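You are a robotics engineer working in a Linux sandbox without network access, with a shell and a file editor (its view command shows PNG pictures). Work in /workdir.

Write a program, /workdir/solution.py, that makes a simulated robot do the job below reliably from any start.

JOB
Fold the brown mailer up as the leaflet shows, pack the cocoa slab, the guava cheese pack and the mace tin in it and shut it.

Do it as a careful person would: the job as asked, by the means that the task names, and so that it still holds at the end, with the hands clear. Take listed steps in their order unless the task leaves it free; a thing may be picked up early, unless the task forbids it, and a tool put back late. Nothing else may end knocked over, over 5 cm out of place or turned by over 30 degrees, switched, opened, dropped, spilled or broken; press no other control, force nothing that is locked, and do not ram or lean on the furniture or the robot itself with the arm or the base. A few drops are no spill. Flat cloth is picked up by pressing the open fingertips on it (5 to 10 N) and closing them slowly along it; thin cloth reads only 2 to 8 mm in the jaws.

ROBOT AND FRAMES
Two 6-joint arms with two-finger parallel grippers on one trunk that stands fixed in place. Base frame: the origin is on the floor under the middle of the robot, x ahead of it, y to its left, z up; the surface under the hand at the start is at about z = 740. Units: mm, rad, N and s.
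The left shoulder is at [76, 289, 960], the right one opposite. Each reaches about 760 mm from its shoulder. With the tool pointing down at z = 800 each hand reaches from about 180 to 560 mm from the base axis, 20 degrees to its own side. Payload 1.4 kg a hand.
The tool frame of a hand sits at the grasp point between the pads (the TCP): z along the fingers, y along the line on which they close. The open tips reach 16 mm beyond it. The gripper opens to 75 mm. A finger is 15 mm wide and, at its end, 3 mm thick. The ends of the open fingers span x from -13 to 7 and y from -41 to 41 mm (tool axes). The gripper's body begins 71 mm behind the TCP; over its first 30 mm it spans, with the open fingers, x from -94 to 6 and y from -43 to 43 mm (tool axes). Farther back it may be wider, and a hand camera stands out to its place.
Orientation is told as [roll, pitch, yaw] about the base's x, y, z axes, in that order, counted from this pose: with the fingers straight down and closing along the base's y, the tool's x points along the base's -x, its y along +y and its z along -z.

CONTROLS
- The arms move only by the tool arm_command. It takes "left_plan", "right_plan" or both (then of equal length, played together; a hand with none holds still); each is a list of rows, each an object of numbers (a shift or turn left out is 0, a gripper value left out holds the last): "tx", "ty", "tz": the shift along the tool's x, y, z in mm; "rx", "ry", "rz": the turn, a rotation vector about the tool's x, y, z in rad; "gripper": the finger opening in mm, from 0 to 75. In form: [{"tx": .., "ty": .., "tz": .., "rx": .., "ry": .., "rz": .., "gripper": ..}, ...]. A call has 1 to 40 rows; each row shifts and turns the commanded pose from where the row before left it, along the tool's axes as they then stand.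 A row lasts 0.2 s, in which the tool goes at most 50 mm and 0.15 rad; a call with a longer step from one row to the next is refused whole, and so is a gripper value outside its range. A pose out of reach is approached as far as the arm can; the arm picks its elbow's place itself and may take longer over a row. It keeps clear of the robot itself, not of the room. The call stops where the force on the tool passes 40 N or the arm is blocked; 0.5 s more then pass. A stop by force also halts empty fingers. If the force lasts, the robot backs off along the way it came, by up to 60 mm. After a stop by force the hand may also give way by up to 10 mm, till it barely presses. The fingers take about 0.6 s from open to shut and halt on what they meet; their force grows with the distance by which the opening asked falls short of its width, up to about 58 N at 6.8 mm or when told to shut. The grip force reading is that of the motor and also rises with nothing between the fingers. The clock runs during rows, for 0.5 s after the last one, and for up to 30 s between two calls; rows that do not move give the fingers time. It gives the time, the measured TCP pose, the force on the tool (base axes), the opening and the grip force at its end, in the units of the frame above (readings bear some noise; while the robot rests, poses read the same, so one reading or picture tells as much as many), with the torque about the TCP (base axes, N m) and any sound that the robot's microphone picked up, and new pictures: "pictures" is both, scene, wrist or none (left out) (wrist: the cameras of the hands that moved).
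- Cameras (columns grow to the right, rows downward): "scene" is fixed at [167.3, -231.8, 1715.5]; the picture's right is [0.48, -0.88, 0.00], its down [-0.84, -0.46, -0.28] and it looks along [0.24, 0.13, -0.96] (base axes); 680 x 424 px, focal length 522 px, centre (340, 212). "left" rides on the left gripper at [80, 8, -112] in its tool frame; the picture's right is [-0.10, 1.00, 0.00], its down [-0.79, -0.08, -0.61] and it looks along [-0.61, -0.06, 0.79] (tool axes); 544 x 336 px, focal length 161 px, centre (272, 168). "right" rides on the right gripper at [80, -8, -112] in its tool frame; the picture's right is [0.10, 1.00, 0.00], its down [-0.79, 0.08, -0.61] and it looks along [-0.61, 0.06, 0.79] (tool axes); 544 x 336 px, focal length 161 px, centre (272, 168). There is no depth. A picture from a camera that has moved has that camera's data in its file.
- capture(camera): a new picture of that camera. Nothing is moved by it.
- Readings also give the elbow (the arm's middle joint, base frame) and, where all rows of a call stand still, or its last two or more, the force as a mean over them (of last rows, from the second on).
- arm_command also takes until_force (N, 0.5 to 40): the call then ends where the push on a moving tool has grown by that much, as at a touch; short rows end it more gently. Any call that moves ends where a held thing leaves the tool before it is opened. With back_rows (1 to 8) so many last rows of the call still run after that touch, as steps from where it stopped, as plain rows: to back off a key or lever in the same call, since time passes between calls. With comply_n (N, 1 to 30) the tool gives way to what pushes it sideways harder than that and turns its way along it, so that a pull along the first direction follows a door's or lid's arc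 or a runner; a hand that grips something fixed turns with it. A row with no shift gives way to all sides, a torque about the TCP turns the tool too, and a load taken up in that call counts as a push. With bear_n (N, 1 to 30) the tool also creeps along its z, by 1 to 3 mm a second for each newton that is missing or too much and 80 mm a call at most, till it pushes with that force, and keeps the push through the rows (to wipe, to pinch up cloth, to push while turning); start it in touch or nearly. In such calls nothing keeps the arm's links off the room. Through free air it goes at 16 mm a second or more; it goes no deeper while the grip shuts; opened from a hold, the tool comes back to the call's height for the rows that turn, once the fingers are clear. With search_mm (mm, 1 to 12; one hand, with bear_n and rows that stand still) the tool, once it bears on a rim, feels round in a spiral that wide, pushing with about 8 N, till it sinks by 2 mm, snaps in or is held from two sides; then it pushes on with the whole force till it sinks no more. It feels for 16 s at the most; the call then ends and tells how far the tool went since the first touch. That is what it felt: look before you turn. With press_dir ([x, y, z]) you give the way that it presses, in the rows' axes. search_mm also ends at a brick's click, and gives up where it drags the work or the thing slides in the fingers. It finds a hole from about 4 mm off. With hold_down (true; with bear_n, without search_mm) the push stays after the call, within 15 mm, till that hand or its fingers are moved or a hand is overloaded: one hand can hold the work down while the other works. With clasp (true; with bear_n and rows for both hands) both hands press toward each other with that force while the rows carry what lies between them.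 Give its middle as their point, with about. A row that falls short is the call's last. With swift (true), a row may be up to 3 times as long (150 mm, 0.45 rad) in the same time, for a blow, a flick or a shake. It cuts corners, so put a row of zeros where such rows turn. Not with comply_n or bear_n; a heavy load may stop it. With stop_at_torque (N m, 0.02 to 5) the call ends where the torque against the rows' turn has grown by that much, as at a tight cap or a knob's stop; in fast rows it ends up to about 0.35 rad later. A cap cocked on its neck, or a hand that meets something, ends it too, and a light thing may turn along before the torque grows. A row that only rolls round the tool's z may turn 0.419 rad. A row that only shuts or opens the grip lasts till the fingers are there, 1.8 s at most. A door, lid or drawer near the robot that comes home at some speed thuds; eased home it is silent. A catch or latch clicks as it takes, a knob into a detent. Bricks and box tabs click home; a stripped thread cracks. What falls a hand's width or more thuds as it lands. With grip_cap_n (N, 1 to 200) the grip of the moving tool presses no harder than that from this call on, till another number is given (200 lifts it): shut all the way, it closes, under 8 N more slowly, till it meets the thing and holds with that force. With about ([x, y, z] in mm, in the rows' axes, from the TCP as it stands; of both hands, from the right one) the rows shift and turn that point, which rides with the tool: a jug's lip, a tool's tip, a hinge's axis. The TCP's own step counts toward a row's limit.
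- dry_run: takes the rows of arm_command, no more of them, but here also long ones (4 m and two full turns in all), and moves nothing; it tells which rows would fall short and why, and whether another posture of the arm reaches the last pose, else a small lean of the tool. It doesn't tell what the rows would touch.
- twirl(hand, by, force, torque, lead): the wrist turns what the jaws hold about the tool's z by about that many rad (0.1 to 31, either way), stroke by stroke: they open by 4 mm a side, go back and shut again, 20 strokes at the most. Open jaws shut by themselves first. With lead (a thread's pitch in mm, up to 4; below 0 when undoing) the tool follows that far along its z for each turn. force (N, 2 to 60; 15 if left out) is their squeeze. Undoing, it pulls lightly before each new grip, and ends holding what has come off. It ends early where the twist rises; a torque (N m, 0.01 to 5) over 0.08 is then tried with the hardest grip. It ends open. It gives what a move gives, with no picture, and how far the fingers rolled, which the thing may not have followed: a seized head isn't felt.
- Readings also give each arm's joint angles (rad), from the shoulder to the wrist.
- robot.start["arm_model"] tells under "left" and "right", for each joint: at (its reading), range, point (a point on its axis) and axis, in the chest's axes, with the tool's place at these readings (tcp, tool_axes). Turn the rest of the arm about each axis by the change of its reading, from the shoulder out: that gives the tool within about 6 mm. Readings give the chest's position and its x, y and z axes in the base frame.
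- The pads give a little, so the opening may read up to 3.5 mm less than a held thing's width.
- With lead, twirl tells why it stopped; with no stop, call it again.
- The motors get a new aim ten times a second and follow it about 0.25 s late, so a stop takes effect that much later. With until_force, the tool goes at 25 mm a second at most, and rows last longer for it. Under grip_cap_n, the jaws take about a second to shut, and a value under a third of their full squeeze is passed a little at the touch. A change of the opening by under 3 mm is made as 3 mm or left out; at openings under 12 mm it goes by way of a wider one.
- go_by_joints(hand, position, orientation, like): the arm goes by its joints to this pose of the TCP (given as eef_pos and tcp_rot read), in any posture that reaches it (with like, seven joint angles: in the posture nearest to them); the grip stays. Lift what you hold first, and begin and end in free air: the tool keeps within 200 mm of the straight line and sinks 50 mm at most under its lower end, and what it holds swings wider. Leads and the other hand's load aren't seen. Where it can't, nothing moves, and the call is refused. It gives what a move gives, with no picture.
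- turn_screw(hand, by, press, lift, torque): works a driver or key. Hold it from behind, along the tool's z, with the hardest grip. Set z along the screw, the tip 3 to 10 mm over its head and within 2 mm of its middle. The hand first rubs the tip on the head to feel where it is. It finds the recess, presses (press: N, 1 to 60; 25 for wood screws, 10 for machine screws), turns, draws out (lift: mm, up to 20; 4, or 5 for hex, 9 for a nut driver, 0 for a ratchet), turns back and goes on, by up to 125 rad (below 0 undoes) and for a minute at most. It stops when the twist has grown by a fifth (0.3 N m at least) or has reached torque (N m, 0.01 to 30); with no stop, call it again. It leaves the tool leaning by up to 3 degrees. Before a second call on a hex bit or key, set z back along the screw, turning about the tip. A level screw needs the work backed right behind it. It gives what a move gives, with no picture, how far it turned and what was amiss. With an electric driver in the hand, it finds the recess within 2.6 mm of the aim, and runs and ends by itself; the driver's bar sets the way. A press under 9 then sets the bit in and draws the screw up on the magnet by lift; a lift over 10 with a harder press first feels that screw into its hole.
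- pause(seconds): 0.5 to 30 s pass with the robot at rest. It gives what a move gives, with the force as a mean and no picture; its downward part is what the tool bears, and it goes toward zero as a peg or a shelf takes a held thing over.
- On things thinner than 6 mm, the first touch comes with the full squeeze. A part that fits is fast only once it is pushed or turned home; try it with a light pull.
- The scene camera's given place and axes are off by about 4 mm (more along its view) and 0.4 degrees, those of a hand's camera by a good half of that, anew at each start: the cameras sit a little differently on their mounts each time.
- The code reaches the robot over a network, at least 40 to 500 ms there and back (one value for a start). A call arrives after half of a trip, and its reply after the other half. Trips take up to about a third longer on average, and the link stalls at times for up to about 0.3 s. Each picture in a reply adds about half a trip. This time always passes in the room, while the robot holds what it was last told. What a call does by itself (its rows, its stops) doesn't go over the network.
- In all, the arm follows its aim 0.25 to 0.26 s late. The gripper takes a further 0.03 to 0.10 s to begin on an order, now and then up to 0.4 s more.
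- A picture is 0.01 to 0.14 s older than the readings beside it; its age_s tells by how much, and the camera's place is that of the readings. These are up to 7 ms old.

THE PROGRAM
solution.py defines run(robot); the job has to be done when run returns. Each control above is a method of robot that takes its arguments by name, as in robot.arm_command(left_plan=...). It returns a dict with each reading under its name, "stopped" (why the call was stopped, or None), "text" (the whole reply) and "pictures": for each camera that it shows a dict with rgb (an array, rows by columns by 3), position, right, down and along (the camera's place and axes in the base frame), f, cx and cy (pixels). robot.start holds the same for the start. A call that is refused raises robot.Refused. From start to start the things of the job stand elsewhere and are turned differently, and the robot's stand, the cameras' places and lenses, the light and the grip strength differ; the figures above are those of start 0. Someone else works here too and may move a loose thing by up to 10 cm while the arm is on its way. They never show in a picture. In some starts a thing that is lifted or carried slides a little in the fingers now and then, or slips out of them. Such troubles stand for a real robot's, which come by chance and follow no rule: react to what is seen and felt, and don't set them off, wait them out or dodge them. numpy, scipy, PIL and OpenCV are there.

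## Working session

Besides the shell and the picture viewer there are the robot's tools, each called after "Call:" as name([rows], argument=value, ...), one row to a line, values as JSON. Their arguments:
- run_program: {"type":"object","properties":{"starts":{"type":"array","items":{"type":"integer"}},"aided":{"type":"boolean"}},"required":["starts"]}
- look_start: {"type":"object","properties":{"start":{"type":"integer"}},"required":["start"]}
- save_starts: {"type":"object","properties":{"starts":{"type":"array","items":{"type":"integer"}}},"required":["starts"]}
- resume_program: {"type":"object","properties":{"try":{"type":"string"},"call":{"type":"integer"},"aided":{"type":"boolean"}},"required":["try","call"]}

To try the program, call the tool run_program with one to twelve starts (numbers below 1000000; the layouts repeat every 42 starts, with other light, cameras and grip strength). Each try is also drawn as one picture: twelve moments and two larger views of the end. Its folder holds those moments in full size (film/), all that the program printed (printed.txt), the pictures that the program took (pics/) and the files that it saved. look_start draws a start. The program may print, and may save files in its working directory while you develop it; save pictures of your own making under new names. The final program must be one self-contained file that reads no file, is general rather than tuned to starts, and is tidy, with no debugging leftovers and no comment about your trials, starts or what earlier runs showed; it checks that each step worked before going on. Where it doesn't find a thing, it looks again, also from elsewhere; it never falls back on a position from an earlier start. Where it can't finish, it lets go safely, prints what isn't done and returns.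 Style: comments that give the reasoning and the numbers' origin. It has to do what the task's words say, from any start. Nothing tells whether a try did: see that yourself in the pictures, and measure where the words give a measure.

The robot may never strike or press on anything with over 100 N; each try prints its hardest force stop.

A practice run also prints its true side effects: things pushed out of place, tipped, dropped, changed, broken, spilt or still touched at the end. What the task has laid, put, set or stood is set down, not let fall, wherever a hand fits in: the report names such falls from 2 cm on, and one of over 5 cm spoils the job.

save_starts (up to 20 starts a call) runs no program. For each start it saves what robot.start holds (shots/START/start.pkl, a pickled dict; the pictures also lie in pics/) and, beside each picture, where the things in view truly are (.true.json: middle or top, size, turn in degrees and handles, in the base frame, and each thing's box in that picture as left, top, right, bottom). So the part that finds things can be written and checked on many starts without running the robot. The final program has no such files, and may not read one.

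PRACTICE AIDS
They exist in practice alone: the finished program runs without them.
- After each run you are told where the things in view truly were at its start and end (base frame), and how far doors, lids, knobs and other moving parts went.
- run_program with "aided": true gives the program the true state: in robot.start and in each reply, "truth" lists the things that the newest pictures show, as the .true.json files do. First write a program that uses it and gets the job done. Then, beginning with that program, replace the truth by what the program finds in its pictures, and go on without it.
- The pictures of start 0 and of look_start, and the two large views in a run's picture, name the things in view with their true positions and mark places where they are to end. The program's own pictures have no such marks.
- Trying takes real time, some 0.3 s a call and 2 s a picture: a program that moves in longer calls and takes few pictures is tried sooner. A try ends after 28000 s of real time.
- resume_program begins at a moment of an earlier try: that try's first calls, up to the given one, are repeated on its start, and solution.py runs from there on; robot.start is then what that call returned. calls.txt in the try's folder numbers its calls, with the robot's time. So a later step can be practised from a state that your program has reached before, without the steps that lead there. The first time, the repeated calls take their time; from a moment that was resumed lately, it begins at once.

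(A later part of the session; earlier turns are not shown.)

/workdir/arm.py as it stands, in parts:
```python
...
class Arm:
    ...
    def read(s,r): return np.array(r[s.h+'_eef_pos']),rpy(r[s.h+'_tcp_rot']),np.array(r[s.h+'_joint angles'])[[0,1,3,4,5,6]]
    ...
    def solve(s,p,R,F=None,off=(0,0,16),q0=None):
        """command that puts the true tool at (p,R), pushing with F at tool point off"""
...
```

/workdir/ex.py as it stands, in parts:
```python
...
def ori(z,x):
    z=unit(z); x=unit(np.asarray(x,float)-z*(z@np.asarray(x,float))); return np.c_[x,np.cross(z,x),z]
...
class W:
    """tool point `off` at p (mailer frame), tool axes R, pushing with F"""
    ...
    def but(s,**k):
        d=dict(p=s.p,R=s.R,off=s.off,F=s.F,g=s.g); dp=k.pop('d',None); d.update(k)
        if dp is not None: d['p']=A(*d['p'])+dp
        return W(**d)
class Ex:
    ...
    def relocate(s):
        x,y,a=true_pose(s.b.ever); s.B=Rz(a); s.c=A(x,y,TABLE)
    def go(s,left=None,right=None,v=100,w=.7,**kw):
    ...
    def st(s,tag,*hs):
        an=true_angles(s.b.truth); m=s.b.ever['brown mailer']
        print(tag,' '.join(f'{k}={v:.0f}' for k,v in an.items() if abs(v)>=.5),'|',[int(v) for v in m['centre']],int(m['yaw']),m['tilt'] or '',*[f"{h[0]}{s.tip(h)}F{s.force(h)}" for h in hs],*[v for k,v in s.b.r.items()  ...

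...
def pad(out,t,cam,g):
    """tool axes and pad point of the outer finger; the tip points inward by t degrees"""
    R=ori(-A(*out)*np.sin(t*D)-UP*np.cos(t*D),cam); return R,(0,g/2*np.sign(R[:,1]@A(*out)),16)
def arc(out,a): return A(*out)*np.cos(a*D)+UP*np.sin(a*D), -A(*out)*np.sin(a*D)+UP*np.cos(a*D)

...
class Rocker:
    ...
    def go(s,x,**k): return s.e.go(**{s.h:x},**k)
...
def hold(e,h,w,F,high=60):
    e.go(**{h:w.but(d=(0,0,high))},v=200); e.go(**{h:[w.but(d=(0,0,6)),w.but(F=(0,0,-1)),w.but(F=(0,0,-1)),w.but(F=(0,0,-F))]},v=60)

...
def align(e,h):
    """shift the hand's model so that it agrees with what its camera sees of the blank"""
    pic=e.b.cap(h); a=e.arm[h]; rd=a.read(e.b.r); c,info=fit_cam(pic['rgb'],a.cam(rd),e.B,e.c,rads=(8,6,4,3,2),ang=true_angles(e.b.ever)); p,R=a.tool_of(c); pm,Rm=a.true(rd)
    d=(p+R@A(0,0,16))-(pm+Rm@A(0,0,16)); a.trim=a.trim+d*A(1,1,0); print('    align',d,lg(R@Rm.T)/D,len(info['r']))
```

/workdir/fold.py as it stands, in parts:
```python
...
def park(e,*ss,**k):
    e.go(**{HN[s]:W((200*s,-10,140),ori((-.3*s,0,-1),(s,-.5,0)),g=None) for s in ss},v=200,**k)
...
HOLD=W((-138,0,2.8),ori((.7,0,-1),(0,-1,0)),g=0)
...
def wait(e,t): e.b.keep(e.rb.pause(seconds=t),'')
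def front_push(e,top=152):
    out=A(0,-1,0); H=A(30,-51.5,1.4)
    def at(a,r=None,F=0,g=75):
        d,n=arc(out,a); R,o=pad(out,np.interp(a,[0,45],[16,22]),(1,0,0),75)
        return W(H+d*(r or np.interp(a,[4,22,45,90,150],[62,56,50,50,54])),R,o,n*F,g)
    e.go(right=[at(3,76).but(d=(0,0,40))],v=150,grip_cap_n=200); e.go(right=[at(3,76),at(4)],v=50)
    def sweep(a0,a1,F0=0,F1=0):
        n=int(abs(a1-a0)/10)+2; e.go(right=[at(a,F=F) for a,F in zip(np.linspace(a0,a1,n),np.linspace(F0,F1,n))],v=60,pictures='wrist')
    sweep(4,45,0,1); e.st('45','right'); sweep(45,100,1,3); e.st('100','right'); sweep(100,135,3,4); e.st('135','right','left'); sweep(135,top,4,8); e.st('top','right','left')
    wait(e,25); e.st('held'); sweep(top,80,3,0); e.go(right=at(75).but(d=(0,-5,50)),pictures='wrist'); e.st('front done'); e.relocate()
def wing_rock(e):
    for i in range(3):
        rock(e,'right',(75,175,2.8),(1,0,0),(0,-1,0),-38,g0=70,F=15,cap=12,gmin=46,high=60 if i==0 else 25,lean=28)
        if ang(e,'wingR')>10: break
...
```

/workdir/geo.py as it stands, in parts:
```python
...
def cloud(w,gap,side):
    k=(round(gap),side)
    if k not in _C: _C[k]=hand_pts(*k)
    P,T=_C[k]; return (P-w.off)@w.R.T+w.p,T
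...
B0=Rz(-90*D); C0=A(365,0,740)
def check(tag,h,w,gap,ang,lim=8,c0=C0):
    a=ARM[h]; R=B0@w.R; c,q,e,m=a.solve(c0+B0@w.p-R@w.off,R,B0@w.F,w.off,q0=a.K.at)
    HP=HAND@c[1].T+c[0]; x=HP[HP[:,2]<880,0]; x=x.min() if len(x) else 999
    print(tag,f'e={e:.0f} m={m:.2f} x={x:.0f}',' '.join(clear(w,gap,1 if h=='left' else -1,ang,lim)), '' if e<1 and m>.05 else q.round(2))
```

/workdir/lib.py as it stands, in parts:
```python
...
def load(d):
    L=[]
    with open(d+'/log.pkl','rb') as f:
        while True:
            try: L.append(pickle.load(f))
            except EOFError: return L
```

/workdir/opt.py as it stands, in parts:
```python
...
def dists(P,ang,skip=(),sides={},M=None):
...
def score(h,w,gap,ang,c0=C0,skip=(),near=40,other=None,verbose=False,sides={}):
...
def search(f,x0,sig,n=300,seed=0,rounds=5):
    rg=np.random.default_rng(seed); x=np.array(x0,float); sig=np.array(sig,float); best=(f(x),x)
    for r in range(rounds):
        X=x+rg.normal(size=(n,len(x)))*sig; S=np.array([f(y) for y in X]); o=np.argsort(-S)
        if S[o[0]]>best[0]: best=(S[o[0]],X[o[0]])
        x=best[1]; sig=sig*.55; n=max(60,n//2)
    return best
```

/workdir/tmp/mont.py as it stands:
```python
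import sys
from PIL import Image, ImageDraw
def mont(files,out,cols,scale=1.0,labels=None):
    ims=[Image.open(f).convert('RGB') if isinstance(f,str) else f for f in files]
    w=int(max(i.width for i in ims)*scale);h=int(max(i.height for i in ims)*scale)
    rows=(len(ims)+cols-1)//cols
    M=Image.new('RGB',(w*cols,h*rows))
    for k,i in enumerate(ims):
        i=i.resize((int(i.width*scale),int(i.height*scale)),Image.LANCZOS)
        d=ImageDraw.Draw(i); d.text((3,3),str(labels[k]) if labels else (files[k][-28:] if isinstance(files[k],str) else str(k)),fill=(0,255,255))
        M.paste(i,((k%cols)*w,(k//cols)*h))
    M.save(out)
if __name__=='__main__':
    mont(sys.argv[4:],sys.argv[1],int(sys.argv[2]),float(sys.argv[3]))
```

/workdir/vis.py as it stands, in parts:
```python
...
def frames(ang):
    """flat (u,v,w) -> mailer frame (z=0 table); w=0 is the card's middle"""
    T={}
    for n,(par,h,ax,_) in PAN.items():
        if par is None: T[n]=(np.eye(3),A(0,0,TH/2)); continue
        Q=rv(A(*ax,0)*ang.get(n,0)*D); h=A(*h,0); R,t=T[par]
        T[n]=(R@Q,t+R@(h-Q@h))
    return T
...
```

```bash
cd /workdir && cat > tmp/c3.py <<'E'
import sys; sys.path.insert(0,'/workdir')
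from opt import *
def wingpose(th,psi,om,lean=0,a=42,r=57):
    an={'back':th,'lid':psi-th,'wingR':om}; Rw,t=frames(an)['wingR']
    z=Rw@A(-np.cos(lean*D),np.sin(lean*D),0); R=ori(z,Rw@A(0,-1,0))
    return W(Rw@A(72+a,116.5+r,0)+t,R,(0,0,12)),an
def H(x): return W((x[0],x[1],2.8),ori((x[2],x[3],-1),(np.cos(x[4]),np.sin(x[4]),0)),F=(0,0,-20))
base={'front':88,'innerR':24,'innerL':24}
S=[wingpose(*k) for k in((45,20,50),(90,35,55),(120,35,55),(152,35,55))]
O=np.concatenate([cloud(w,3,-1)[0] for w,_ in S])
def f(x,v=False):
    if abs(x[0])>70 or np.hypot(x[2],x[3])>.75: return -99
    r=[score('left',H(x),0,{**base,**an},skip=('base',),other=O,near=1e-3 if 0 else 10,verbose=v) for _,an in S[1:]] if v else None
    P,T=cloud(H(x),0,1)
    if v: return r
    c=min(dists(P[P[:,2]>14],{**base,**an},('base',))[0].min() for _,an in S[1:])
    s,_,_=score('left',H(x),0,base,other=O,verbose=True); return min(c,s['joint'],s['keep'],s['other'])
for x0 in([-55,-28,.4,0,-1.57],[-55,-28,.4,0,3.14],[-55,-28,.4,0,0]):
    s,x=search(f,x0,[6,4,.15,.15,.4],n=60,rounds=4); print('B',round(s,1),x.round(2).tolist())
out=A(0,-1,0); S2=[]
for r,a,t in((62,4,18),(50,45,22),(50,90,22),(52,120,22),(54,150,22)):
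    d,_=arc(out,a); R,o=pad(out,t,(1,0,0),75); S2.append((W(A(40,-51.5,1.4)+d*r,R,o),{'front':a}))
O=np.concatenate([cloud(w,75,-1)[0] for w,_ in S2])
def f(x):
    if abs(x[0])>66 or abs(x[1])>42 or np.hypot(x[2],x[3])>.75: return -99
    P,T=cloud(H(x),0,1); c=min(dists(P[P[:,2]>14],an,('base',))[0].min() for _,an in S2[2:])
    s,_,_=score('left',H(x),0,{},other=O,verbose=True); return min(c,s['joint'],s['keep'],s['other'])
for x0 in([-55,35,.4,0,-1.57],[-55,35,.4,0,3.14]):
    s,x=search(f,x0,[6,4,.15,.15,.4],n=60,rounds=4); print('F',round(s,1),x.round(2).tolist())
E
time python3 tmp/c3.py
```

```text
B 6.0 [-48.03, -29.18, 0.26, -0.08, -2.96]
B 8.4 [-55.71, -26.73, 0.1, -0.07, 3.2]
B 0.8 [-55.0, -28.0, 0.4, 0.0, 0.0]
F 11.3 [-64.4, 40.56, 0.72, 0.07, -0.99]
F 10 [-62.88, 41.71, 0.71, -0.14, 4.47]
real	0m27.698s
user	0m27.059s
sys	0m0.103s
```

```bash
cd /workdir && python3 - <<'E'
s=open('fold.py').read()
s=s.replace("H=A(30,-51.5,1.4)","H=A(38,-51.5,1.4)")
s+='''
HF=W((-60,36,2.8),ori((.6,0,-1),(0,-1,0)),g=0)
HB=W((-55,-30,2.8),ori((.15,-.05,-1),(-1,0,0)),g=0)
def unhold(e,h,w,high=60):
    p,R,F,off=e.at[h]; e.go(**{h:[w,w.but(d=(0,0,high))]},v=120)
def wingpose(th,psi,om,s=1,a=40,r=57,g=None,F=(0,0,0)):
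    n='wing'+'RL'[s<0]; Rw,t=frames({'back':th,'lid':psi-th,n:om})[n]
    return W(Rw@A((72+a)*s,116.5+r,0)+t,ori(Rw@A(-s,0,0),Rw@A(0,-1,0)),(0,0,16),F,g)
def back_fold(e,top=152):
    R=wingpose(0,0,42).R; low=A(0,12*np.sign(-R[2,1]),16); w=W((142,174,2),R,low,g=24)
    e.go(right=w.but(d=(0,0,40)),v=150,grip_cap_n=200); align(e,'right'); e.go(right=[w,w.but(p=(110,174,3))],v=50,pictures='wrist'); e.st('under','right')
    w=wingpose(5,5,42,a=36); e.go(right=[w,w.but(g=0),w,w,w],v=50,pictures='wrist'); e.st('pinched','right')
    def at(th,F=0): return wingpose(th,min(th*.45,35),np.interp(th,[5,60],[42,52]),a=36,F=arc((0,1,0),th)[1]*F)
    def sweep(a0,a1,F0=0,F1=0):
        n=int(abs(a1-a0)/10)+2; e.go(right=[at(a,F) for a,F in zip(np.linspace(a0,a1,n),np.linspace(F0,F1,n))],v=60,pictures='wrist')
    sweep(10,60,0,3); e.st('60','right'); sweep(60,110,3,6); e.st('110','right'); sweep(110,top,6,10); e.st('top','right','left'); e.b.cap('scene')
    wait(e,25); e.st('held'); sweep(top,88,4,0); w=at(88); e.go(right=[w.but(g=50)]*3+[w.but(d=-50*w.R[:,2])],pictures='both'); e.st('back done'); e.relocate()
'''
open('fold.py','w').write(s)
E
cat > solution.py <<'E'
import sys; sys.path.insert(0,'/workdir')
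from fold import *
def run(robot):
    e=Ex(robot,34); unhold(e,'left',HOLD); e.relocate(); hold(e,'left',HF,22)
    front_push(e); unhold(e,'left',HF,110); e.go(right=W((120,60,130),ori((0,.3,-1),(1,-1,0)))); hold(e,'left',HB,22,110); wing_rock(e); back_fold(e)
E
```

```text
(no output)
```

Call:
resume_program(try="036_start34", call=42, aided=true)

```text
start 34: the program crashed; ended at 142 s after 26 calls; force stops 0; side effects: spice mailer right dust is still touched; picture: runs/038_start34/film.png
truly, at the start (base frame, mm): brown mailer middle [341.0, 49.0, 741.0], turned -81.0 degrees; cocoa slab middle [543.0, 255.0, 748.0], turned -61.0 degrees; brown mailer inside top [345.0, 50.0, 743.0], turned -81.0 degrees; guava cheese pack middle [552.0, 411.0, 748.0], turned -31.0 degrees; mace tin middle [595.0, -233.0, 748.0], turned -163.0 degrees; brown mailer right wall top middle [365.0, -101.0, 741.0], turned to -0.0 degrees (shut 90.0, open 0.0); brown mailer right outer wall middle [359.0, -65.0, 741.0], turned to -0.0 degrees (shut 90.0, open 0.0); brown mailer right front ear middle [276.0, -65.0, 741.0], turned to -0.0 degrees (shut 90.0, open 0.0); brown mailer right inner wall middle [370.0, -135.0, 741.0], turned to -0.0 degrees (shut 90.0, open 0.0); brown mailer right back ear middle [439.0, -39.0, 741.0], turned to 0.0 degrees (shut 90.0, open 0.0); brown mailer front wall middle [259.0, 36.0, 741.0], turned to 0.0 degrees (shut 90.0, open 0.0); brown mailer left inner wall middle [313.0, 234.0, 741.0], turned to -0.0 degrees (shut 90.0, open 0.0); brown mailer left wall top middle [318.0, 199.0, 741.0], turned to -0.0 degrees (shut 90.0, open 0.0); brown mailer left outer wall middle [324.0, 164.0, 741.0], turned to -0.0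 degrees (shut 90.0, open 0.0); brown mailer back wall middle [425.0, 62.0, 741.0], turned to -0.0 degrees (shut 90.0, open 0.0); brown mailer left front ear middle [244.0, 138.0, 741.0], turned to -0.0 degrees (shut 90.0, open 0.0)
truly, at the end (base frame, mm): brown mailer middle [376.0, 3.0, 742.0], turned -82.0 degrees; cocoa slab middle [543.0, 255.0, 748.0], turned -61.0 degrees; brown mailer inside top [380.0, 4.0, 743.0], turned -82.0 degrees; guava cheese pack middle [552.0, 411.0, 748.0], turned -31.0 degrees; mace tin middle [595.0, -233.0, 748.0], turned -163.0 degrees; brown mailer right lid wing middle [554.0, -65.0, 750.0], turned to 22.1 degrees (shut 90.0, open 0.0); brown mailer left front ear middle [306.0, 97.0, 772.0], turned to -1.1 degrees (shut 90.0, open 0.0); brown mailer front wall middle [321.0, -5.0, 773.0], turned to 82.2 degrees (shut 90.0, open 0.0); brown mailer right back ear middle [473.0, -86.0, 742.0], turned to 0.1 degrees (shut 90.0, open 0.0); brown mailer left outer wall middle [359.0, 118.0, 742.0], turned to -0.0 degrees (shut 90.0, open 0.0); brown mailer lid middle [541.0, 28.0, 741.0], turned to 0.0 degrees (shut 90.0, open 0.0); brown mailer left wall top middle [354.0, 154.0, 742.0], turned to 0.3 degrees (shut 90.0, open 0.0); brown mailer tuck flap middle [619.0, 39.0, 742.0], turned to 0.1 degrees (shut 90.0, open 0.0); brown mailer back wall middle [459.0, 16.0, 742.0], turned to -0.0 degrees (shut 90.0, open 0.0); brown mailer left back ear middle [443.0, 117.0, 742.0], turned to 0.0 degrees (shut 90.0, open 0.0); brown mailer left inner wall middle [349.0, 185.0, 755.0], turned to 24.6 degrees (shut 90.0, open 0.0)
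truly, parts that move: brown mailer right wall top turns from 90 (shut) to 0 (open) degrees: -0 at the start, -0.5 to -0 on the way, -0.5 at the end; brown mailer right outer wall turns from 90 (shut) to 0 (open) degrees: -0 at the start, -0 to 0.1 on the way, 0.1 at the end; brown mailer right front ear turns from 90 (shut) to 0 (open) degrees: -0 at the start, -7 to -0 on the way, -1.1 at the end; brown mailer right inner wall turns from 90 (shut) to 0 (open) degrees: -0 at the start, -0 to 23.6 on the way, 23.6 at the end; brown mailer right back ear turns from 90 (shut) to 0 (open) degrees: 0 at the start, 0 to 0.1 on the way, 0.1 at the end; brown mailer front wall turns from 90 (shut) to 0 (open) degrees: 0 at the start, 0 to 138.3 on the way, 82.2 at the end; brown mailer left inner wall turns from 90 (shut) to 0 (open) degrees: -0 at the start, -0 to 24.6 on the way, 24.6 at the end; brown mailer left wall top turns from 90 (shut) to 0 (open) degrees: -0 at the start, -0 to 0.3 on the way, 0.3 at the end
2]
100 front=75 topR=-0 innerL=25 | [375, 6, 741] -81  r[ 48.5 -50.9  52.4]F[-1.4  5.2 -2.9]
135 front=118 innerL=25 | [375, 6, 741] -81  r[ 43.2 -18.   40.6]F[-0.9  4.3 -4.9] l[-63.3  37.9  -2.5]F[ -0.7   0.7 -20.3]
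top front=138 fearR=-6 fearL=-6 innerL=25 | [375, 6, 741] -81  r[41.6 -5.6 30.3]F[-0.9  4.8 -9.1] l[-63.2  38.   -2.5]F[ -0.7   0.7 -20.3]
held front=138 fearR=-7 fearL=-7 innerL=25 | [375, 6, 741] -81 
front done front=82 fearR=-1 fearL=-1 innerL=25 | [375, 6, 741] -81 
RESYNC  left None [('left hand out of reach, approached as far as the arm can', 'row 6 (row 6: the arm would meet the other arm; short by 6.0 mm and 0.0 rad)')]
    align [-0.6  1.4  0.2] [ 0.4 -0.1  0.1] 93
RESYNC  right None [('right hand out of reach, approached as far as the arm can', 'row 3 (row 3: the arm would meet the other arm; short by 4.0 mm and 0.035 rad)')]
RESYNC  right None [('right hand out of reach, approached as far as the arm can', 'row 1 (row 1: the arm would meet the other arm; short by 17.0 mm and 0.07 rad)')]
rock [53.3, 51.0, 51.0, 51.0] front=82 wingR=22 fearL=-1 innerL=25 | [376, 3, 742] -82 
RESYNC  right None [('right hand out of reach, approached as far as the arm can', 'row 1 (row 1: the arm would meet the other arm; short by 16.0 mm and 0.035 rad)')]
  rest front=82 wingR=22 fearL=-1 innerL=25 | [376, 3, 742] -82 
Traceback (most recent call last):
  File "solution.py", line 5, in run
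    front_push(e); unhold(e,'left',HF,110); e.go(right=W((120,60,130),ori((0,.3,-1),(1,-1,0)))); hold(e,'left',HB,22,110); wing_rock(e); back_fold(e)
                                                                                                                                         ~~~~~~~~~^^^
  File "/workdir/fold.py", line 59, in back_fold
    e.go(right=w.but(d=(0,0,40)),v=150,grip_cap_n=200); align(e,'right'); e.go(right=[w,w.but(p=(110,174,3))],v=50,pictures='wrist'); e.st('under','right')
    ~~~~^^^^^^^^^^^^^^^^^^^^^^^^^^^^^^^^^^^^^^^^^^^^^^
  File "/workdir/ex.py", line 53, in go
    if e>2 or m<-.02: raise RuntimeError(f'UNREACH {h} {t.p} {e:.1f} {q.round(2)} {m:.2f}')
                      ^^^^^^^^^^^^^^^^^^^^^^^^^^^^^^^^^^^^^^^^^^^^^^^^^^^^^^^^^^^^^^^^^^^^^
RuntimeError: UNREACH right [142. 174.  42.] 11.0 [0.2 1.4 0.5 1.2 0.8 0. ] 0.32
```

```bash
cd /workdir && head -4 runs/038_start34/printed.txt; sed -n 1,12p runs/038_start34/log.txt | cut -c1-200; python3 tmp/mont.py tmp/m.png 3 0.9 $(ls runs/038_start34/pics/*right.png | head -6)
```

```text
45 front=33 innerL=25 | [367, 9, 742] -86  r[ 42.5 -99.9  30.5]F[0.1 3.  2.2]
100 front=75 topR=-0 innerL=25 | [375, 6, 741] -81  r[ 48.5 -50.9  52.4]F[-1.4  5.2 -2.9]
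135 front=118 innerL=25 | [375, 6, 741] -81  r[ 43.2 -18.   40.6]F[-0.9  4.3 -4.9] l[-63.3  37.9  -2.5]F[ -0.7   0.7 -20.3]
top front=138 fearR=-6 fearL=-6 innerL=25 | [375, 6, 741] -81  r[41.6 -5.6 30.3]F[-0.9  4.8 -9.1] l[-63.2  38.   -2.5]F[ -0.7   0.7 -20.3]
#1 t=73.1  l: p=[354.1, 153.5, 817.4] e=[2.6, 1.1, 2.2] F=[2.5, 0.3, -2.6] g=0.0  
#2 t=74.3  l: p=[396.7, 74.4, 822.5] e=[-0.3, 0.8, -1.2] F=[-3.7, 2.6, -0.7] g=0.0  
#3 t=77.7  l: p=[395.4, 79.3, 755.8] e=[-33.5, 43.2, -56.3] F=[-0.4, -1.6, 20.2] g=0.0  
#4 t=79.1  r: p=[264.6, -13.6, 812.1] e=[-0.3, -0.4, 0.7] F=[2.1, 4.4, -1.8] g=75.0  
#5 t=80.9  r: p=[279.1, -12.0, 774.7] e=[-0.1, -1.4, -1.6] F=[0.3, 2.2, -1.2] g=75.0  
#6 t=82.7  r: p=[291.6, -17.0, 799.5] e=[16.1, 5.6, 11.7] F=[-0.9, 1.7, -3.1] g=75.0  
#7 t=84.8  r: p=[342.0, -21.7, 822.4] e=[21.3, 12.8, 7.5] F=[-7.3, -4.4, 2.3] g=75.0  
#8 t=86.5  r: p=[375.1, -16.1, 811.8] e=[13.6, 5.6, -0.9] F=[-4.1, -2.1, 1.8] g=75.0  
#9 t=87.7  r: p=[387.4, -14.5, 802.2] e=[9.0, 1.3, -13.4] F=[-6.9, -3.8, 9.1] g=75.0  
#11 t=116.0  r: p=[331.3, -12.1, 819.9] e=[-0.4, -0.4, 2.3] F=[1.1, 0.3, 0.4] g=75.0  
#12 t=117.3  r: p=[320.0, -13.0, 867.7] e=[1.1, 0.0, 3.8] F=[0.0, 0.1, -1.8] g=75.0  
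#13 t=120.6  l: p=[396.6, 74.1, 868.9] e=[2.5, 0.1, 3.2] F=[-1.4, 0.7, -2.0] g=0.0  
```

View /workdir/tmp/m.png

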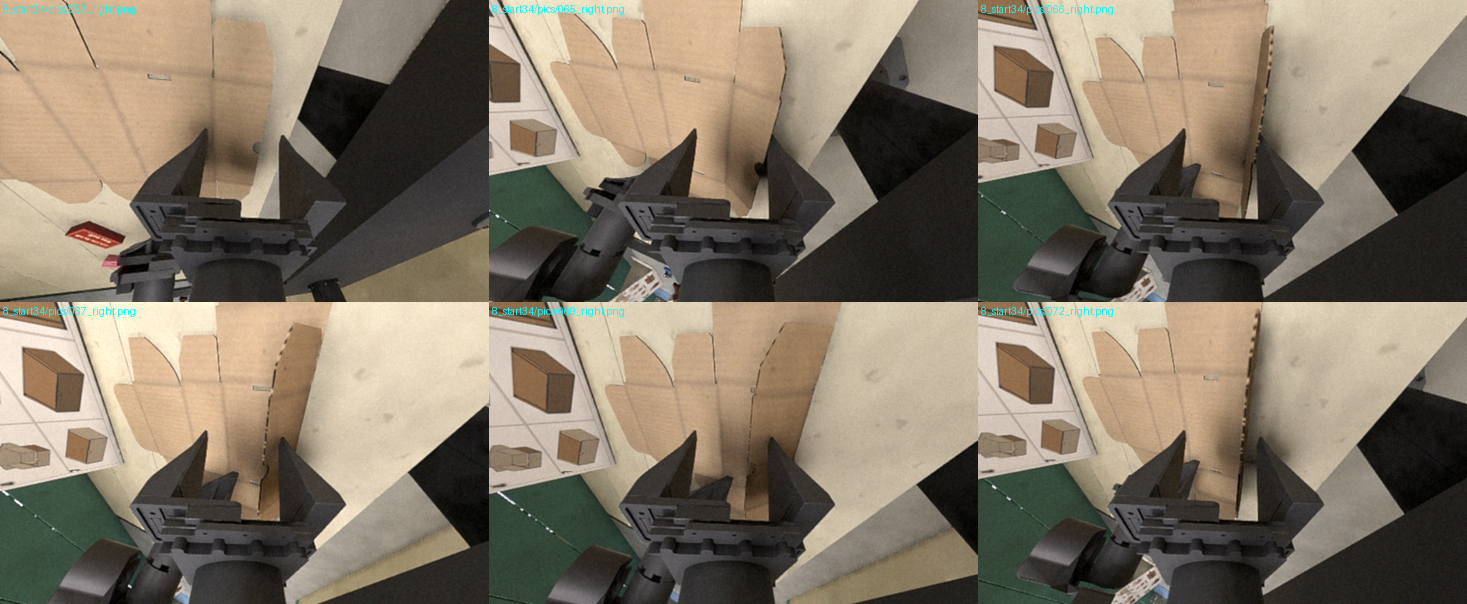

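```bash
cd /workdir
cat > tmp/c4.py <<'E'
import sys; sys.path.insert(0,'/workdir')
from opt import *
from scipy.spatial import cKDTree
L=load('runs/038_start34')
for i,r in enumerate(L):
    k=[k for k in r if ' hand out' in k]
    if k:
        h=k[0].split()[0]; o='left' if h=='right' else 'right'
        P={x:(A(*r[x+'_eef_pos']),rpy(r[x+'_tcp_rot'])) for x in('left','right')}
        for nm,Q in(('read',P),('cmd other',{h:P[h],o:r['cmd'][o]}),('cmd both',r['cmd'])):
            C={x:cloud(W(Q[x][0],Q[x][1],(0,0,0)),r[x+'_finger_gap'],1 if x=='left' else -1) for x in Q}
            d,j=cKDTree(C['left'][0]).query(C['right'][0]); m=d.argmin(); print(i,nm,round(d[m]),C['left'][1][j[m]],C['right'][1][m],end=' | ')
        print(r[k[0]][:60])
# closest approach in calls without complaint
import glob
for d in sorted(glob.glob('runs/0[23]*')):
    try: L=load(d)
    except: continue
    best=(999,)
    for i,r in enumerate(L):
        if 'left_eef_pos' not in r or any(' hand out' in k for k in r): continue
        Q=r['cmd']
        if np.linalg.norm(Q['left'][0]-Q['right'][0])>230: continue
        C={x:cloud(W(Q[x][0],Q[x][1],(0,0,0)),r[x+'_finger_gap'],1 if x=='left' else -1) for x in Q}
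        dd,j=cKDTree(C['left'][0]).query(C['right'][0][::2]); m=dd.argmin(); best=min(best,(round(dd[m]),i,C['left'][1][j[m]],C['right'][1][::2][m]))
    print(d,best)
E
python3 tmp/c4.py
```

```text
16 read 24 body finger | 16 cmd other 24 body finger | 16 cmd both 79 wrist finger | row 6 (row 6: the arm would meet the other arm; short by 6.0
23 read 60 body cam | 23 cmd other 60 body cam | 23 cmd both 55 body wrist | row 3 (row 3: the arm would meet the other arm; short by 4.0
24 read 61 body cam | 24 cmd other 60 body cam | 24 cmd both 63 body wrist | row 1 (row 1: the arm would meet the other arm; short by 17.
26 read 60 body cam | 26 cmd other 60 body cam | 26 cmd both 70 body cam | row 1 (row 1: the arm would meet the other arm; short by 16.
runs/020_start34 (54, 1, np.str_('body'), np.str_('body'))
runs/021_start34 (55, 0, np.str_('body'), np.str_('body'))
runs/022_start34 (99, 21, np.str_('body'), np.str_('finger'))
runs/023_start34 (106, 2, np.str_('cam'), np.str_('body'))
runs/024_start34 (105, 3, np.str_('cam'), np.str_('body'))
runs/025_start34 (55, 0, np.str_('body'), np.str_('body'))
runs/026_start34 (55, 0, np.str_('body'), np.str_('body'))
runs/027_start34 (55, 0, np.str_('body'), np.str_('body'))
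runs/028_start34 (55, 0, np.str_('body'), np.str_('body'))
runs/029_start34 (55, 0, np.str_('body'), np.str_('body'))
runs/030_start34 (55, 0, np.str_('body'), np.str_('body'))
runs/031_start34 (55, 0, np.str_('body'), np.str_('body'))
runs/032_start34 (55, 0, np.str_('body'), np.str_('body'))
runs/033_start34 (55, 0, np.str_('body'), np.str_('body'))
runs/034_start34 (55, 0, np.str_('body'), np.str_('body'))
runs/035_start34 (55, 0, np.str_('body'), np.str_('body'))
runs/036_start34 (55, 0, np.str_('body'), np.str_('body'))
runs/037_start34 (98, 6, np.str_('body'), np.str_('finger'))
runs/038_start34 (25, 15, np.str_('body'), np.str_('finger'))
```

```bash
cd /workdir && python3 - <<'E'
s=open('fold.py').read()
s=s.replace("H=A(38,-51.5,1.4)","H=A(24,-51.5,1.4)")
s=s.replace("return W(H+d*(r or np.interp(a,[4,22,45,90,150],[62,56,50,50,54])),R,o,n*F,g)","return W(H+d*(r or np.interp(a,[4,22,45,90,150],[62,57,52,52,54])),R@Ry(-22*D),A(*o)+A(6,0,0),n*F,g)")
s=s.replace("sweep(4,45,0,1); e.st('45','right'); sweep(45,100,1,3); e.st('100','right'); sweep(100,135,3,4); e.st('135','right','left'); sweep(135,top,4,8)","sweep(4,45,0,3); e.st('45','right'); sweep(45,100,3,4.5); e.st('100','right'); sweep(100,135,4.5,6); e.st('135','right','left'); sweep(135,top,6,14)")
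s=s.replace("HF=W((-60,36,2.8),ori((.6,0,-1),(0,-1,0)),g=0)","HF=W((-25,28,2.8),ori((.7,0,-1),(0,-1,0)),g=0)")
s=s.replace("HB=W((-55,-30,2.8),ori((.15,-.05,-1),(-1,0,0)),g=0)","HB=W((-25,-27,2.8),ori((.47,0,-1),(-1,0,0)),(6,0,16),g=0)")
s=s.replace("R=wingpose(0,0,42).R; low=A(0,12*np.sign(-R[2,1]),16); w=W((142,174,2),R,low,g=24)\n    e.go(right=w.but(d=(0,0,40))","R=wingpose(0,0,42).R; low=A(0,12*np.sign(-R[2,1]),16); w=W((142,174,2),R,low,g=24)\n    e.go(right=[w.but(p=(170,90,110)),w.but(d=(0,0,40))]")
open('fold.py','w').write(s)
s=open('opt.py').read()
s+='''
def cmdcloud(h,w,gap,c0=C0):
    a=ARM[h]; R=B0@w.R; cm,q,e,mg=a.solve(c0+B0@w.p-R@w.off,R,B0@w.F,w.off,q0=a.K.at)
    P=cloud(W(cm[0],cm[1],(0,0,0)),gap,1 if h=='left' else -1)[0]
    J=a.K.fk(a.K.ik(*cm,q)[0],True)[2]; fa=np.linspace(J[2],J[3],12)
    return np.r_[P,np.concatenate([fa+35*d for d in np.r_[np.eye(3),-np.eye(3)]])]
def apart(wl,gl,wr,gr):
    from scipy.spatial import cKDTree
    return round(cKDTree(cmdcloud('left',wl,gl)).query(cmdcloud('right',wr,gr)[::2])[0].min()),round(cKDTree(cloud(wl,gl,1)[0]).query(cloud(wr,gr,-1)[0][::2])[0].min())
'''
open('opt.py','w').write(s)
E
cat > tmp/c5.py <<'E'
import sys; sys.path.insert(0,'/workdir')
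from opt import *
from fold import *
out=A(0,-1,0)
for r,a,t,F in((62,4,18,0),(52,45,22,3),(52,90,22,4),(52,120,22,5),(54,150,22,12)):
    d,n=arc(out,a); R,o=pad(out,t,(1,0,0),75); w=W(A(24,-51.5,1.4)+d*r,R@Ry(-22*D),A(*o)+A(6,0,0),n*F); print(w.R[:,2]); check(a,'right',w,75,{'front':a}); print(apart(HF.but(F=(0,0,-28)),0,w,75))
check('HF','left',HF.but(F=(0,0,-28)),0,{'front':150})
for t in(2.5,-32):
    R,o=pad(out,t,(1,0,0),61); w=W((35,-48.5,2.8),R@Ry(-20*D),A(*o)*A(1,-1,1)+A(6,0,0),(0,0,-15)); check('rock','right',w,61,{}); print(apart(HF.but(F=(0,0,-22)),0,w,61))
for th in(10,60,110,152):
    w=wingpose(th,min(th*.45,35),50,a=36); an={'front':88,'back':th,'lid':min(th*.45,35)-th,'wingR':50}
    check(th,'left',HB.but(F=(0,0,-28)),0,an); print(apart(HB.but(F=(0,0,-28)),0,w,3))
E
python3 tmp/c5.py
```

```text
[-0.4  0.3 -0.9]
4 e=0 m=0.70 x=210 front/tip:0 
(98, 51)
[-0.4  0.3 -0.9]
45 e=0 m=0.76 x=255 front/tip:0 front/finger:0 
(87, 57)
[-0.4  0.3 -0.9]
90 e=0 m=0.88 x=298 front/tip:0 front/finger:3 
(78, 40)
[-0.4  0.3 -0.9]
120 e=0 m=0.95 x=321 front/tip:0 front/finger:8 
(76, 36)
[-0.4  0.3 -0.9]
150 e=0 m=0.97 x=321 front/tip:0 
(85, 25)
HF e=0 m=1.09 x=257 base/tip:0 base/finger:8 
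rock e=0 m=0.83 x=204 base/tip:0 front/tip:0 
(85, 53)
rock e=0 m=0.64 x=260 base/tip:0 base/finger:8 front/tip:3 
(45, 4)
10 e=0 m=0.96 x=233 base/tip:0 front/finger:2 front/body:1 
(220, 152)
60 e=0 m=0.96 x=233 base/tip:0 front/finger:2 front/body:1 
(185, 116)
110 e=0 m=0.96 x=233 base/tip:0 front/finger:2 front/body:1 
(148, 70)
152 e=0 m=0.96 x=233 base/tip:0 front/finger:2 front/body:1 
(126, 62)
```

```bash
cd /workdir && sed -i 's/ori((.47,0,-1),(-1,0,0))/ori((.3,0,-1),(-1,0,0))/' fold.py && cat > solution.py <<'E'
import sys; sys.path.insert(0,'/workdir')
from fold import *
def run(robot):
    e=Ex(robot,34); unhold(e,'left',HOLD); e.relocate(); park(e,-1)
    e.go(right=W((100,60,70),ori((0,.4,-1),(1,-1,0))),v=150); wing_rock(e); e.go(right=[W((100,60,70),ori((0,.4,-1),(1,-1,0))),W((90,-70,70),ori((-.3,.3,-1),(1,0,0)))],v=150)
    hold(e,'left',HF,28); front_push(e); unhold(e,'left',HF,80); park(e,1); hold(e,'left',HB,28,80); back_fold(e)
E
```

```text
(no output)
```

Call:
resume_program(try="036_start34", call=42, aided=true)

```text
start 34: the program ran to its end; ended at 204 s after 40 calls; force stops 0; side effects: spice mailer is still touched; picture: runs/039_start34/film.png
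truly, at the start (base frame, mm): brown mailer middle [341.0, 49.0, 741.0], turned -81.0 degrees; cocoa slab middle [543.0, 255.0, 748.0], turned -61.0 degrees; brown mailer inside top [345.0, 50.0, 743.0], turned -81.0 degrees; guava cheese pack middle [552.0, 411.0, 748.0], turned -31.0 degrees; mace tin middle [595.0, -233.0, 748.0], turned -163.0 degrees; brown mailer right wall top middle [365.0, -101.0, 741.0], turned to -0.0 degrees (shut 90.0, open 0.0); brown mailer right outer wall middle [359.0, -65.0, 741.0], turned to -0.0 degrees (shut 90.0, open 0.0); brown mailer right front ear middle [276.0, -65.0, 741.0], turned to -0.0 degrees (shut 90.0, open 0.0); brown mailer right inner wall middle [370.0, -135.0, 741.0], turned to -0.0 degrees (shut 90.0, open 0.0); brown mailer right back ear middle [439.0, -39.0, 741.0], turned to 0.0 degrees (shut 90.0, open 0.0); brown mailer front wall middle [259.0, 36.0, 741.0], turned to 0.0 degrees (shut 90.0, open 0.0); brown mailer left inner wall middle [313.0, 234.0, 741.0], turned to -0.0 degrees (shut 90.0, open 0.0); brown mailer left wall top middle [318.0, 199.0, 741.0], turned to -0.0 degrees (shut 90.0, open 0.0); brown mailer left outer wall middle [324.0, 164.0, 741.0], turned to -0.0 degrees (shut 90.0, open 0.0); brown mailer back wall middle [425.0, 62.0, 741.0], turned to -0.0 degrees (shut 90.0, open 0.0); brown mailer left front ear middle [244.0, 138.0, 741.0], turned to -0.0 degrees (shut 90.0, open 0.0)
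truly, at the end (base frame, mm): brown mailer middle [358.0, 5.0, 741.0], turned -93.0 degrees; cocoa slab middle [543.0, 255.0, 748.0], turned -61.0 degrees; brown mailer inside top [362.0, 5.0, 743.0], turned -93.0 degrees; guava cheese pack middle [552.0, 411.0, 748.0], turned -31.0 degrees; mace tin middle [595.0, -233.0, 748.0], turned -163.0 degrees; brown mailer front wall middle [307.0, 8.0, 774.0], turned to 90.7 degrees (shut 90.0, open 0.0); brown mailer left front ear middle [302.0, 108.0, 773.0], turned to -26.2 degrees (shut 90.0, open 0.0); brown mailer left outer wall middle [363.0, 121.0, 742.0], turned to 0.7 degrees (shut 90.0, open 0.0); brown mailer back wall middle [440.0, 1.0, 754.0], turned to 22.0 degrees (shut 90.0, open 0.0); brown mailer left wall top middle [365.0, 157.0, 742.0], turned to 0.3 degrees (shut 90.0, open 0.0); brown mailer left back ear middle [443.0, 104.0, 753.0], turned to 0.0 degrees (shut 90.0, open 0.0); brown mailer right front ear middle [292.0, -92.0, 773.0], turned to -26.2 degrees (shut 90.0, open 0.0); brown mailer right lid wing middle [508.0, -95.0, 794.0], turned to 28.1 degrees (shut 90.0, open 0.0); brown mailer right outer wall middle [352.0, -111.0, 742.0], turned to 0.5 degrees (shut 90.0, open 0.0); brown mailer right back ear middle [433.0, -101.0, 753.0], turned to 0.1 degrees (shut 90.0, open 0.0); brown mailer left inner wall middle [367.0, 189.0, 756.0], turned to 24.6 degrees (shut 90.0, open 0.0)
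truly, parts that move: brown mailer right wall top turns from 90 (shut) to 0 (open) degrees: -0 at the start, -0 to -0 on the way, -0 at the end; brown mailer right outer wall turns from 90 (shut) to 0 (open) degrees: -0 at the start, -0 to 0.5 on the way, 0.5 at the end; brown mailer right front ear turns from 90 (shut) to 0 (open) degrees: -0 at the start, -48.7 to -0 on the way, -26.2 at the end; brown mailer right inner wall turns from 90 (shut) to 0 (open) degrees: -0 at the start, -0 to 23.6 on the way, 23.6 at the end; brown mailer right back ear turns from 90 (shut) to 0 (open) degrees: 0 at the start, 0 to 0.1 on the way, 0.1 at the end; brown mailer front wall turns from 90 (shut) to 0 (open) degrees: 0 at the start, 0 to 152.1 on the way, 90.7 at the end; brown mailer left inner wall turns from 90 (shut) to 0 (open) degrees: -0 at the start, -0 to 24.6 on the way, 24.6 at the end; brown mailer left wall top turns from 90 (shut) to 0 (open) degrees: -0 at the start, -0 to 0.3 on the way, 0.3 at the end
    align [0.7 2.  0.3] [ 0.5 -0.2  0.6] 86
rock [55.5, 49.8, 49.8, 49.1] wingR=41 innerL=25 | [366, 8, 742] -88 
  rest innerR=24 wingR=15 innerL=25 | [366, 10, 742] -87 
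45 front=36 innerL=25 | [366, 10, 741] -87  r[ 25.7 -98.6  34. ]F[0.5 4.  2.7]
100 front=101 innerL=25 | [366, 10, 741] -87  r[ 24.6 -38.3  55.7]F[-0.5  4.4 -1.7]
135 front=135 fearR=-1 fearL=-1 innerL=25 | [366, 10, 741] -87  r[ 25.4 -10.2  40.6]F[-0.5  4.2 -4.6] l[-32.6  24.5  -5. ]F[  0.    1.2 -27. ]
top front=145 fearR=-22 fearL=-22 innerL=25 | [367, 10, 741] -87  r[26.1 -4.4 31.7]F[ -2.1   9.1 -16.5] l[-32.6  24.6  -5.1]F[  0.    1.2 -27. ]
held front=152 fearR=-49 fearL=-49 innerL=25 | [367, 10, 741] -87 
front done front=91 fearR=-26 fearL=-26 innerL=25 | [367, 10, 741] -87 
    align [-7.3 -5.2 -0.5] [ 0.1  0.5 -0.6] 127
under front=91 fearR=-26 wingR=18 fearL=-26 | [367, 10, 741] -87  r[109.9 174.9   5.6]F[ 0.3 -0.6  0.4]
pinched front=91 back=2 lid=1 fearR=-26 wingR=42 fearL=-26 | [367, 10, 741] -87  r[ 99.9 166.7  29.8]F[0.1 0.4 0.7]
60 front=91 back=33 lid=-10 fearR=-26 wingR=54 fearL=-26 outerL=2 | [366, 9, 746] -87 5 r[ 95.8 128.2 101.4]F[ 2.2 -6.4  5.1]
110 front=91 back=60 lid=-16 fearR=-26 wingR=54 fearL=-26 outerL=1 | [358, 5, 741] -93  r[107.3  73.3 113.1]F[ -0.2 -11.4   2. ]
top front=91 back=53 fearR=-26 wingR=52 fearL=-26 outerL=1 | [358, 5, 741] -93  r[107.2  64.8 105.4]F[ -1.  -12.1  -7.9] l[-27.1 -37.5  -2.5]F[ -0.4   1.4 -26. ]
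held front=91 back=53 lid=1 fearR=-26 wingR=52 fearL=-26 outerL=1 | [358, 5, 741] -93 
back done front=91 back=22 fearR=-26 outerR=0 wingR=28 fearL=-26 outerL=1 innerL=25 | [358, 5, 741] -93
```

```bash
cd /workdir && tail -14 runs/039_start34/log.txt | cut -c1-170; ls runs/039_start34/pics | tail -14; python3 tmp/mont.py tmp/m.png 3 0.85 $(ls runs/039_start34/pics/*right.png | tail -7 | head -5) $(ls runs/039_start34/pics/*scene.png | tail -2| head -1)
```

```text
#24 t=143.0  r: p=[330.7, -0.2, 830.5] e=[0.6, -0.5, 1.2] F=[0.7, 1.3, -0.5] g=75.0  
#25 t=144.3  r: p=[319.1, -1.3, 879.3] e=[2.1, 0.1, 1.8] F=[0.3, 1.2, 0.4] g=75.0  
#26 t=147.7  l: p=[388.8, 40.3, 839.1] e=[2.8, -0.1, 2.5] F=[-0.1, 0.8, -2.4] g=0.0  
#27 t=149.6  r: p=[367.4, -188.1, 900.0] e=[0.8, 0.3, -0.9] F=[-4.2, -0.9, -1.5] g=75.0  
#28 t=152.9  l: p=[334.3, 24.7, 842.9] e=[0.3, -0.8, 1.5] F=[3.8, -3.0, -0.3] g=0.0  
#29 t=157.1  l: p=[329.6, 27.0, 758.9] e=[-44.4, 50.4, -49.2] F=[1.1, -1.8, 23.9] g=0.0  
#30 t=160.5  r: p=[546.4, -129.6, 808.3] e=[-0.9, 1.0, -2.6] F=[-8.5, 0.7, 1.2] g=24.5  
#32 t=162.9  r: p=[552.0, -90.7, 770.2] e=[-0.8, -0.3, -2.7] F=[1.5, -0.3, -0.2] g=24.5  
#33 t=165.2  r: p=[543.6, -88.9, 786.2] e=[3.8, 1.2, 6.3] F=[2.2, 0.4, -0.8] g=2.1  
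#34 t=168.5  r: p=[500.6, -81.8, 863.3] e=[-18.6, 6.2, 7.6] F=[4.6, 1.8, -4.5] g=2.1  
#35 t=171.0  r: p=[443.5, -93.9, 876.2] e=[-54.9, 10.7, -22.7] F=[7.8, -1.6, 0.1] g=2.1  
#36 t=172.8  r: p=[433.0, -94.1, 868.4] e=[-99.4, -8.6, -70.2] F=[7.3, -3.4, 9.7] g=2.2  
#39 t=201.1  r: p=[458.9, -95.9, 870.2] e=[-4.2, 14.2, 14.5] F=[-2.7, -1.6, -5.6] g=2.1  
#40 t=203.4  r: p=[434.3, -112.7, 916.7] e=[-0.7, -1.5, 0.3] F=[1.1, 0.7, -0.7] g=49.4  
101_right.json
101_right.png
103_right.json
103_right.png
104_right.json
104_right.png
105_scene.json
105_scene.png
108_right.json
108_right.png
109_right.json
109_right.png
109_scene.json
109_scene.png
```

View /workdir/tmp/m.png

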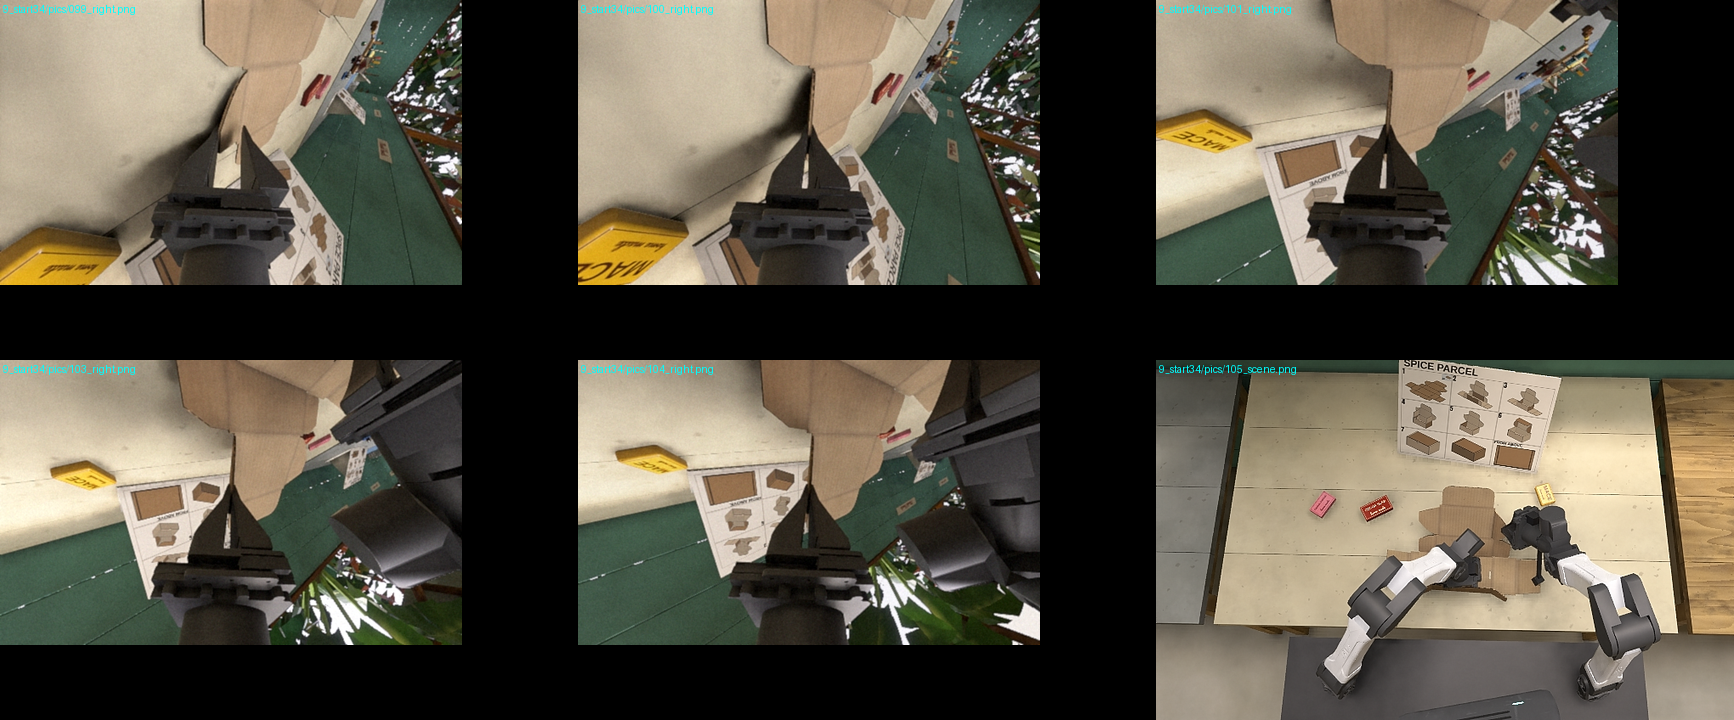

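```bash
cd /workdir
cat > tmp/c2.py <<'E'
import sys; sys.path.insert(0,'/workdir')
from opt import *
def wingpose(th,om,lean,a=36,r=60):
    an={'back':th,'lid':0,'wingR':om}; Rw,t=frames(an)['wingR']
    z=Rw@A(-np.cos(lean*D),-np.sin(lean*D),0); R=ori(z,Rw@A(0,-1,0))
    return W(Rw@A(72+a,116.5+r,0)+t,R,(0,0,16)),an
base={'front':90,'innerR':24,'innerL':24,'fearR':-26,'fearL':-26}
for cx in(365,350):
 for lean in(0,10,20,30,45):
  o=[]
  for th,om in((3,42),(30,30),(60,20),(90,10),(120,0),(146,0),(146,-10)):
    w,an=wingpose(th,om,lean); s,a,b=score('right',w,3,{**base,**an},skip=('wingR','lid'),verbose=True,c0=A(cx,0,740)); o.append(f"{s['clear']}{a[:5]}/{b[:3]} {s['joint']} {s['keep']}")
  print(cx,lean,' | '.join(o))
E
python3 tmp/c2.py; sed -n 68,72p runs/039_start34/calls.txt
```

```text
365 0 44table/fin 71 261 | 43inner/cam 53 217 | 22inner/cam 37 194 | 13inner/cam -52 167 | 14inner/cam -134 93 | 12table/cam -337 10 | 19inner/cam -437 51
365 10 40table/fin -43 261 | 41flap/bod 54 233 | 40flap/bod 40 201 | 37inner/cam 26 171 | 36inner/cam 19 83 | 26table/cam -314 -10 | 39fearR/fin 8 32
365 20 30table/bod -144 252 | 40flap/bod 50 253 | 40flap/bod 49 211 | 40flap/fin 41 172 | 40flap/wri 36 76 | 29fearR/fin -401 -30 | 39fearR/fin 12 17
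365 30 16table/bod -262 247 | 40flap/bod -44 259 | 40flap/fin 60 222 | 40flap/fin 58 173 | 40flap/wri 35 78 | 30fearR/fin -389 -29 | 39fearR/fin 3 5
365 45 -4table/bod -421 253 | 28flap/fin -260 280 | 28flap/fin 39 243 | 28flap/fin 85 176 | 29flap/fin 39 76 | 29flap/fin -208 -16 | 28flap/fin -23 -1
350 0 44table/fin 71 246 | 43inner/cam 54 202 | 22inner/cam 37 179 | 13inner/cam -87 149 | 14inner/cam -164 78 | 12table/cam -365 -9 | 19inner/cam -421 35
350 10 40table/fin -50 262 | 41flap/bod 54 218 | 40flap/bod 40 186 | 37inner/cam 27 156 | 36inner/cam 19 68 | 26table/cam -426 -25 | 39fearR/fin 11 17
350 20 30table/bod -117 251 | 40flap/bod 58 238 | 40flap/bod 49 196 | 40flap/fin 42 157 | 40flap/wri 30 66 | 29fearR/fin -478 -42 | 39fearR/fin 6 2
350 30 16table/bod -211 246 | 40flap/bod -12 267 | 40flap/fin 60 207 | 40flap/fin 59 158 | 40flap/wri 29 67 | 30fearR/fin -485 -43 | 39fearR/fin -41 0
350 45 -4table/bod -402 251 | 28flap/fin -267 278 | 28flap/fin 45 228 | 28flap/fin 85 161 | 29flap/fin 33 70 | 29flap/fin -267 -28 | 28flap/fin -94 5
68 147.7 s arm_command
69 149.6 s arm_command
70 152.9 s arm_command
71 157.1 s arm_command
72 160.5 s arm_command
```

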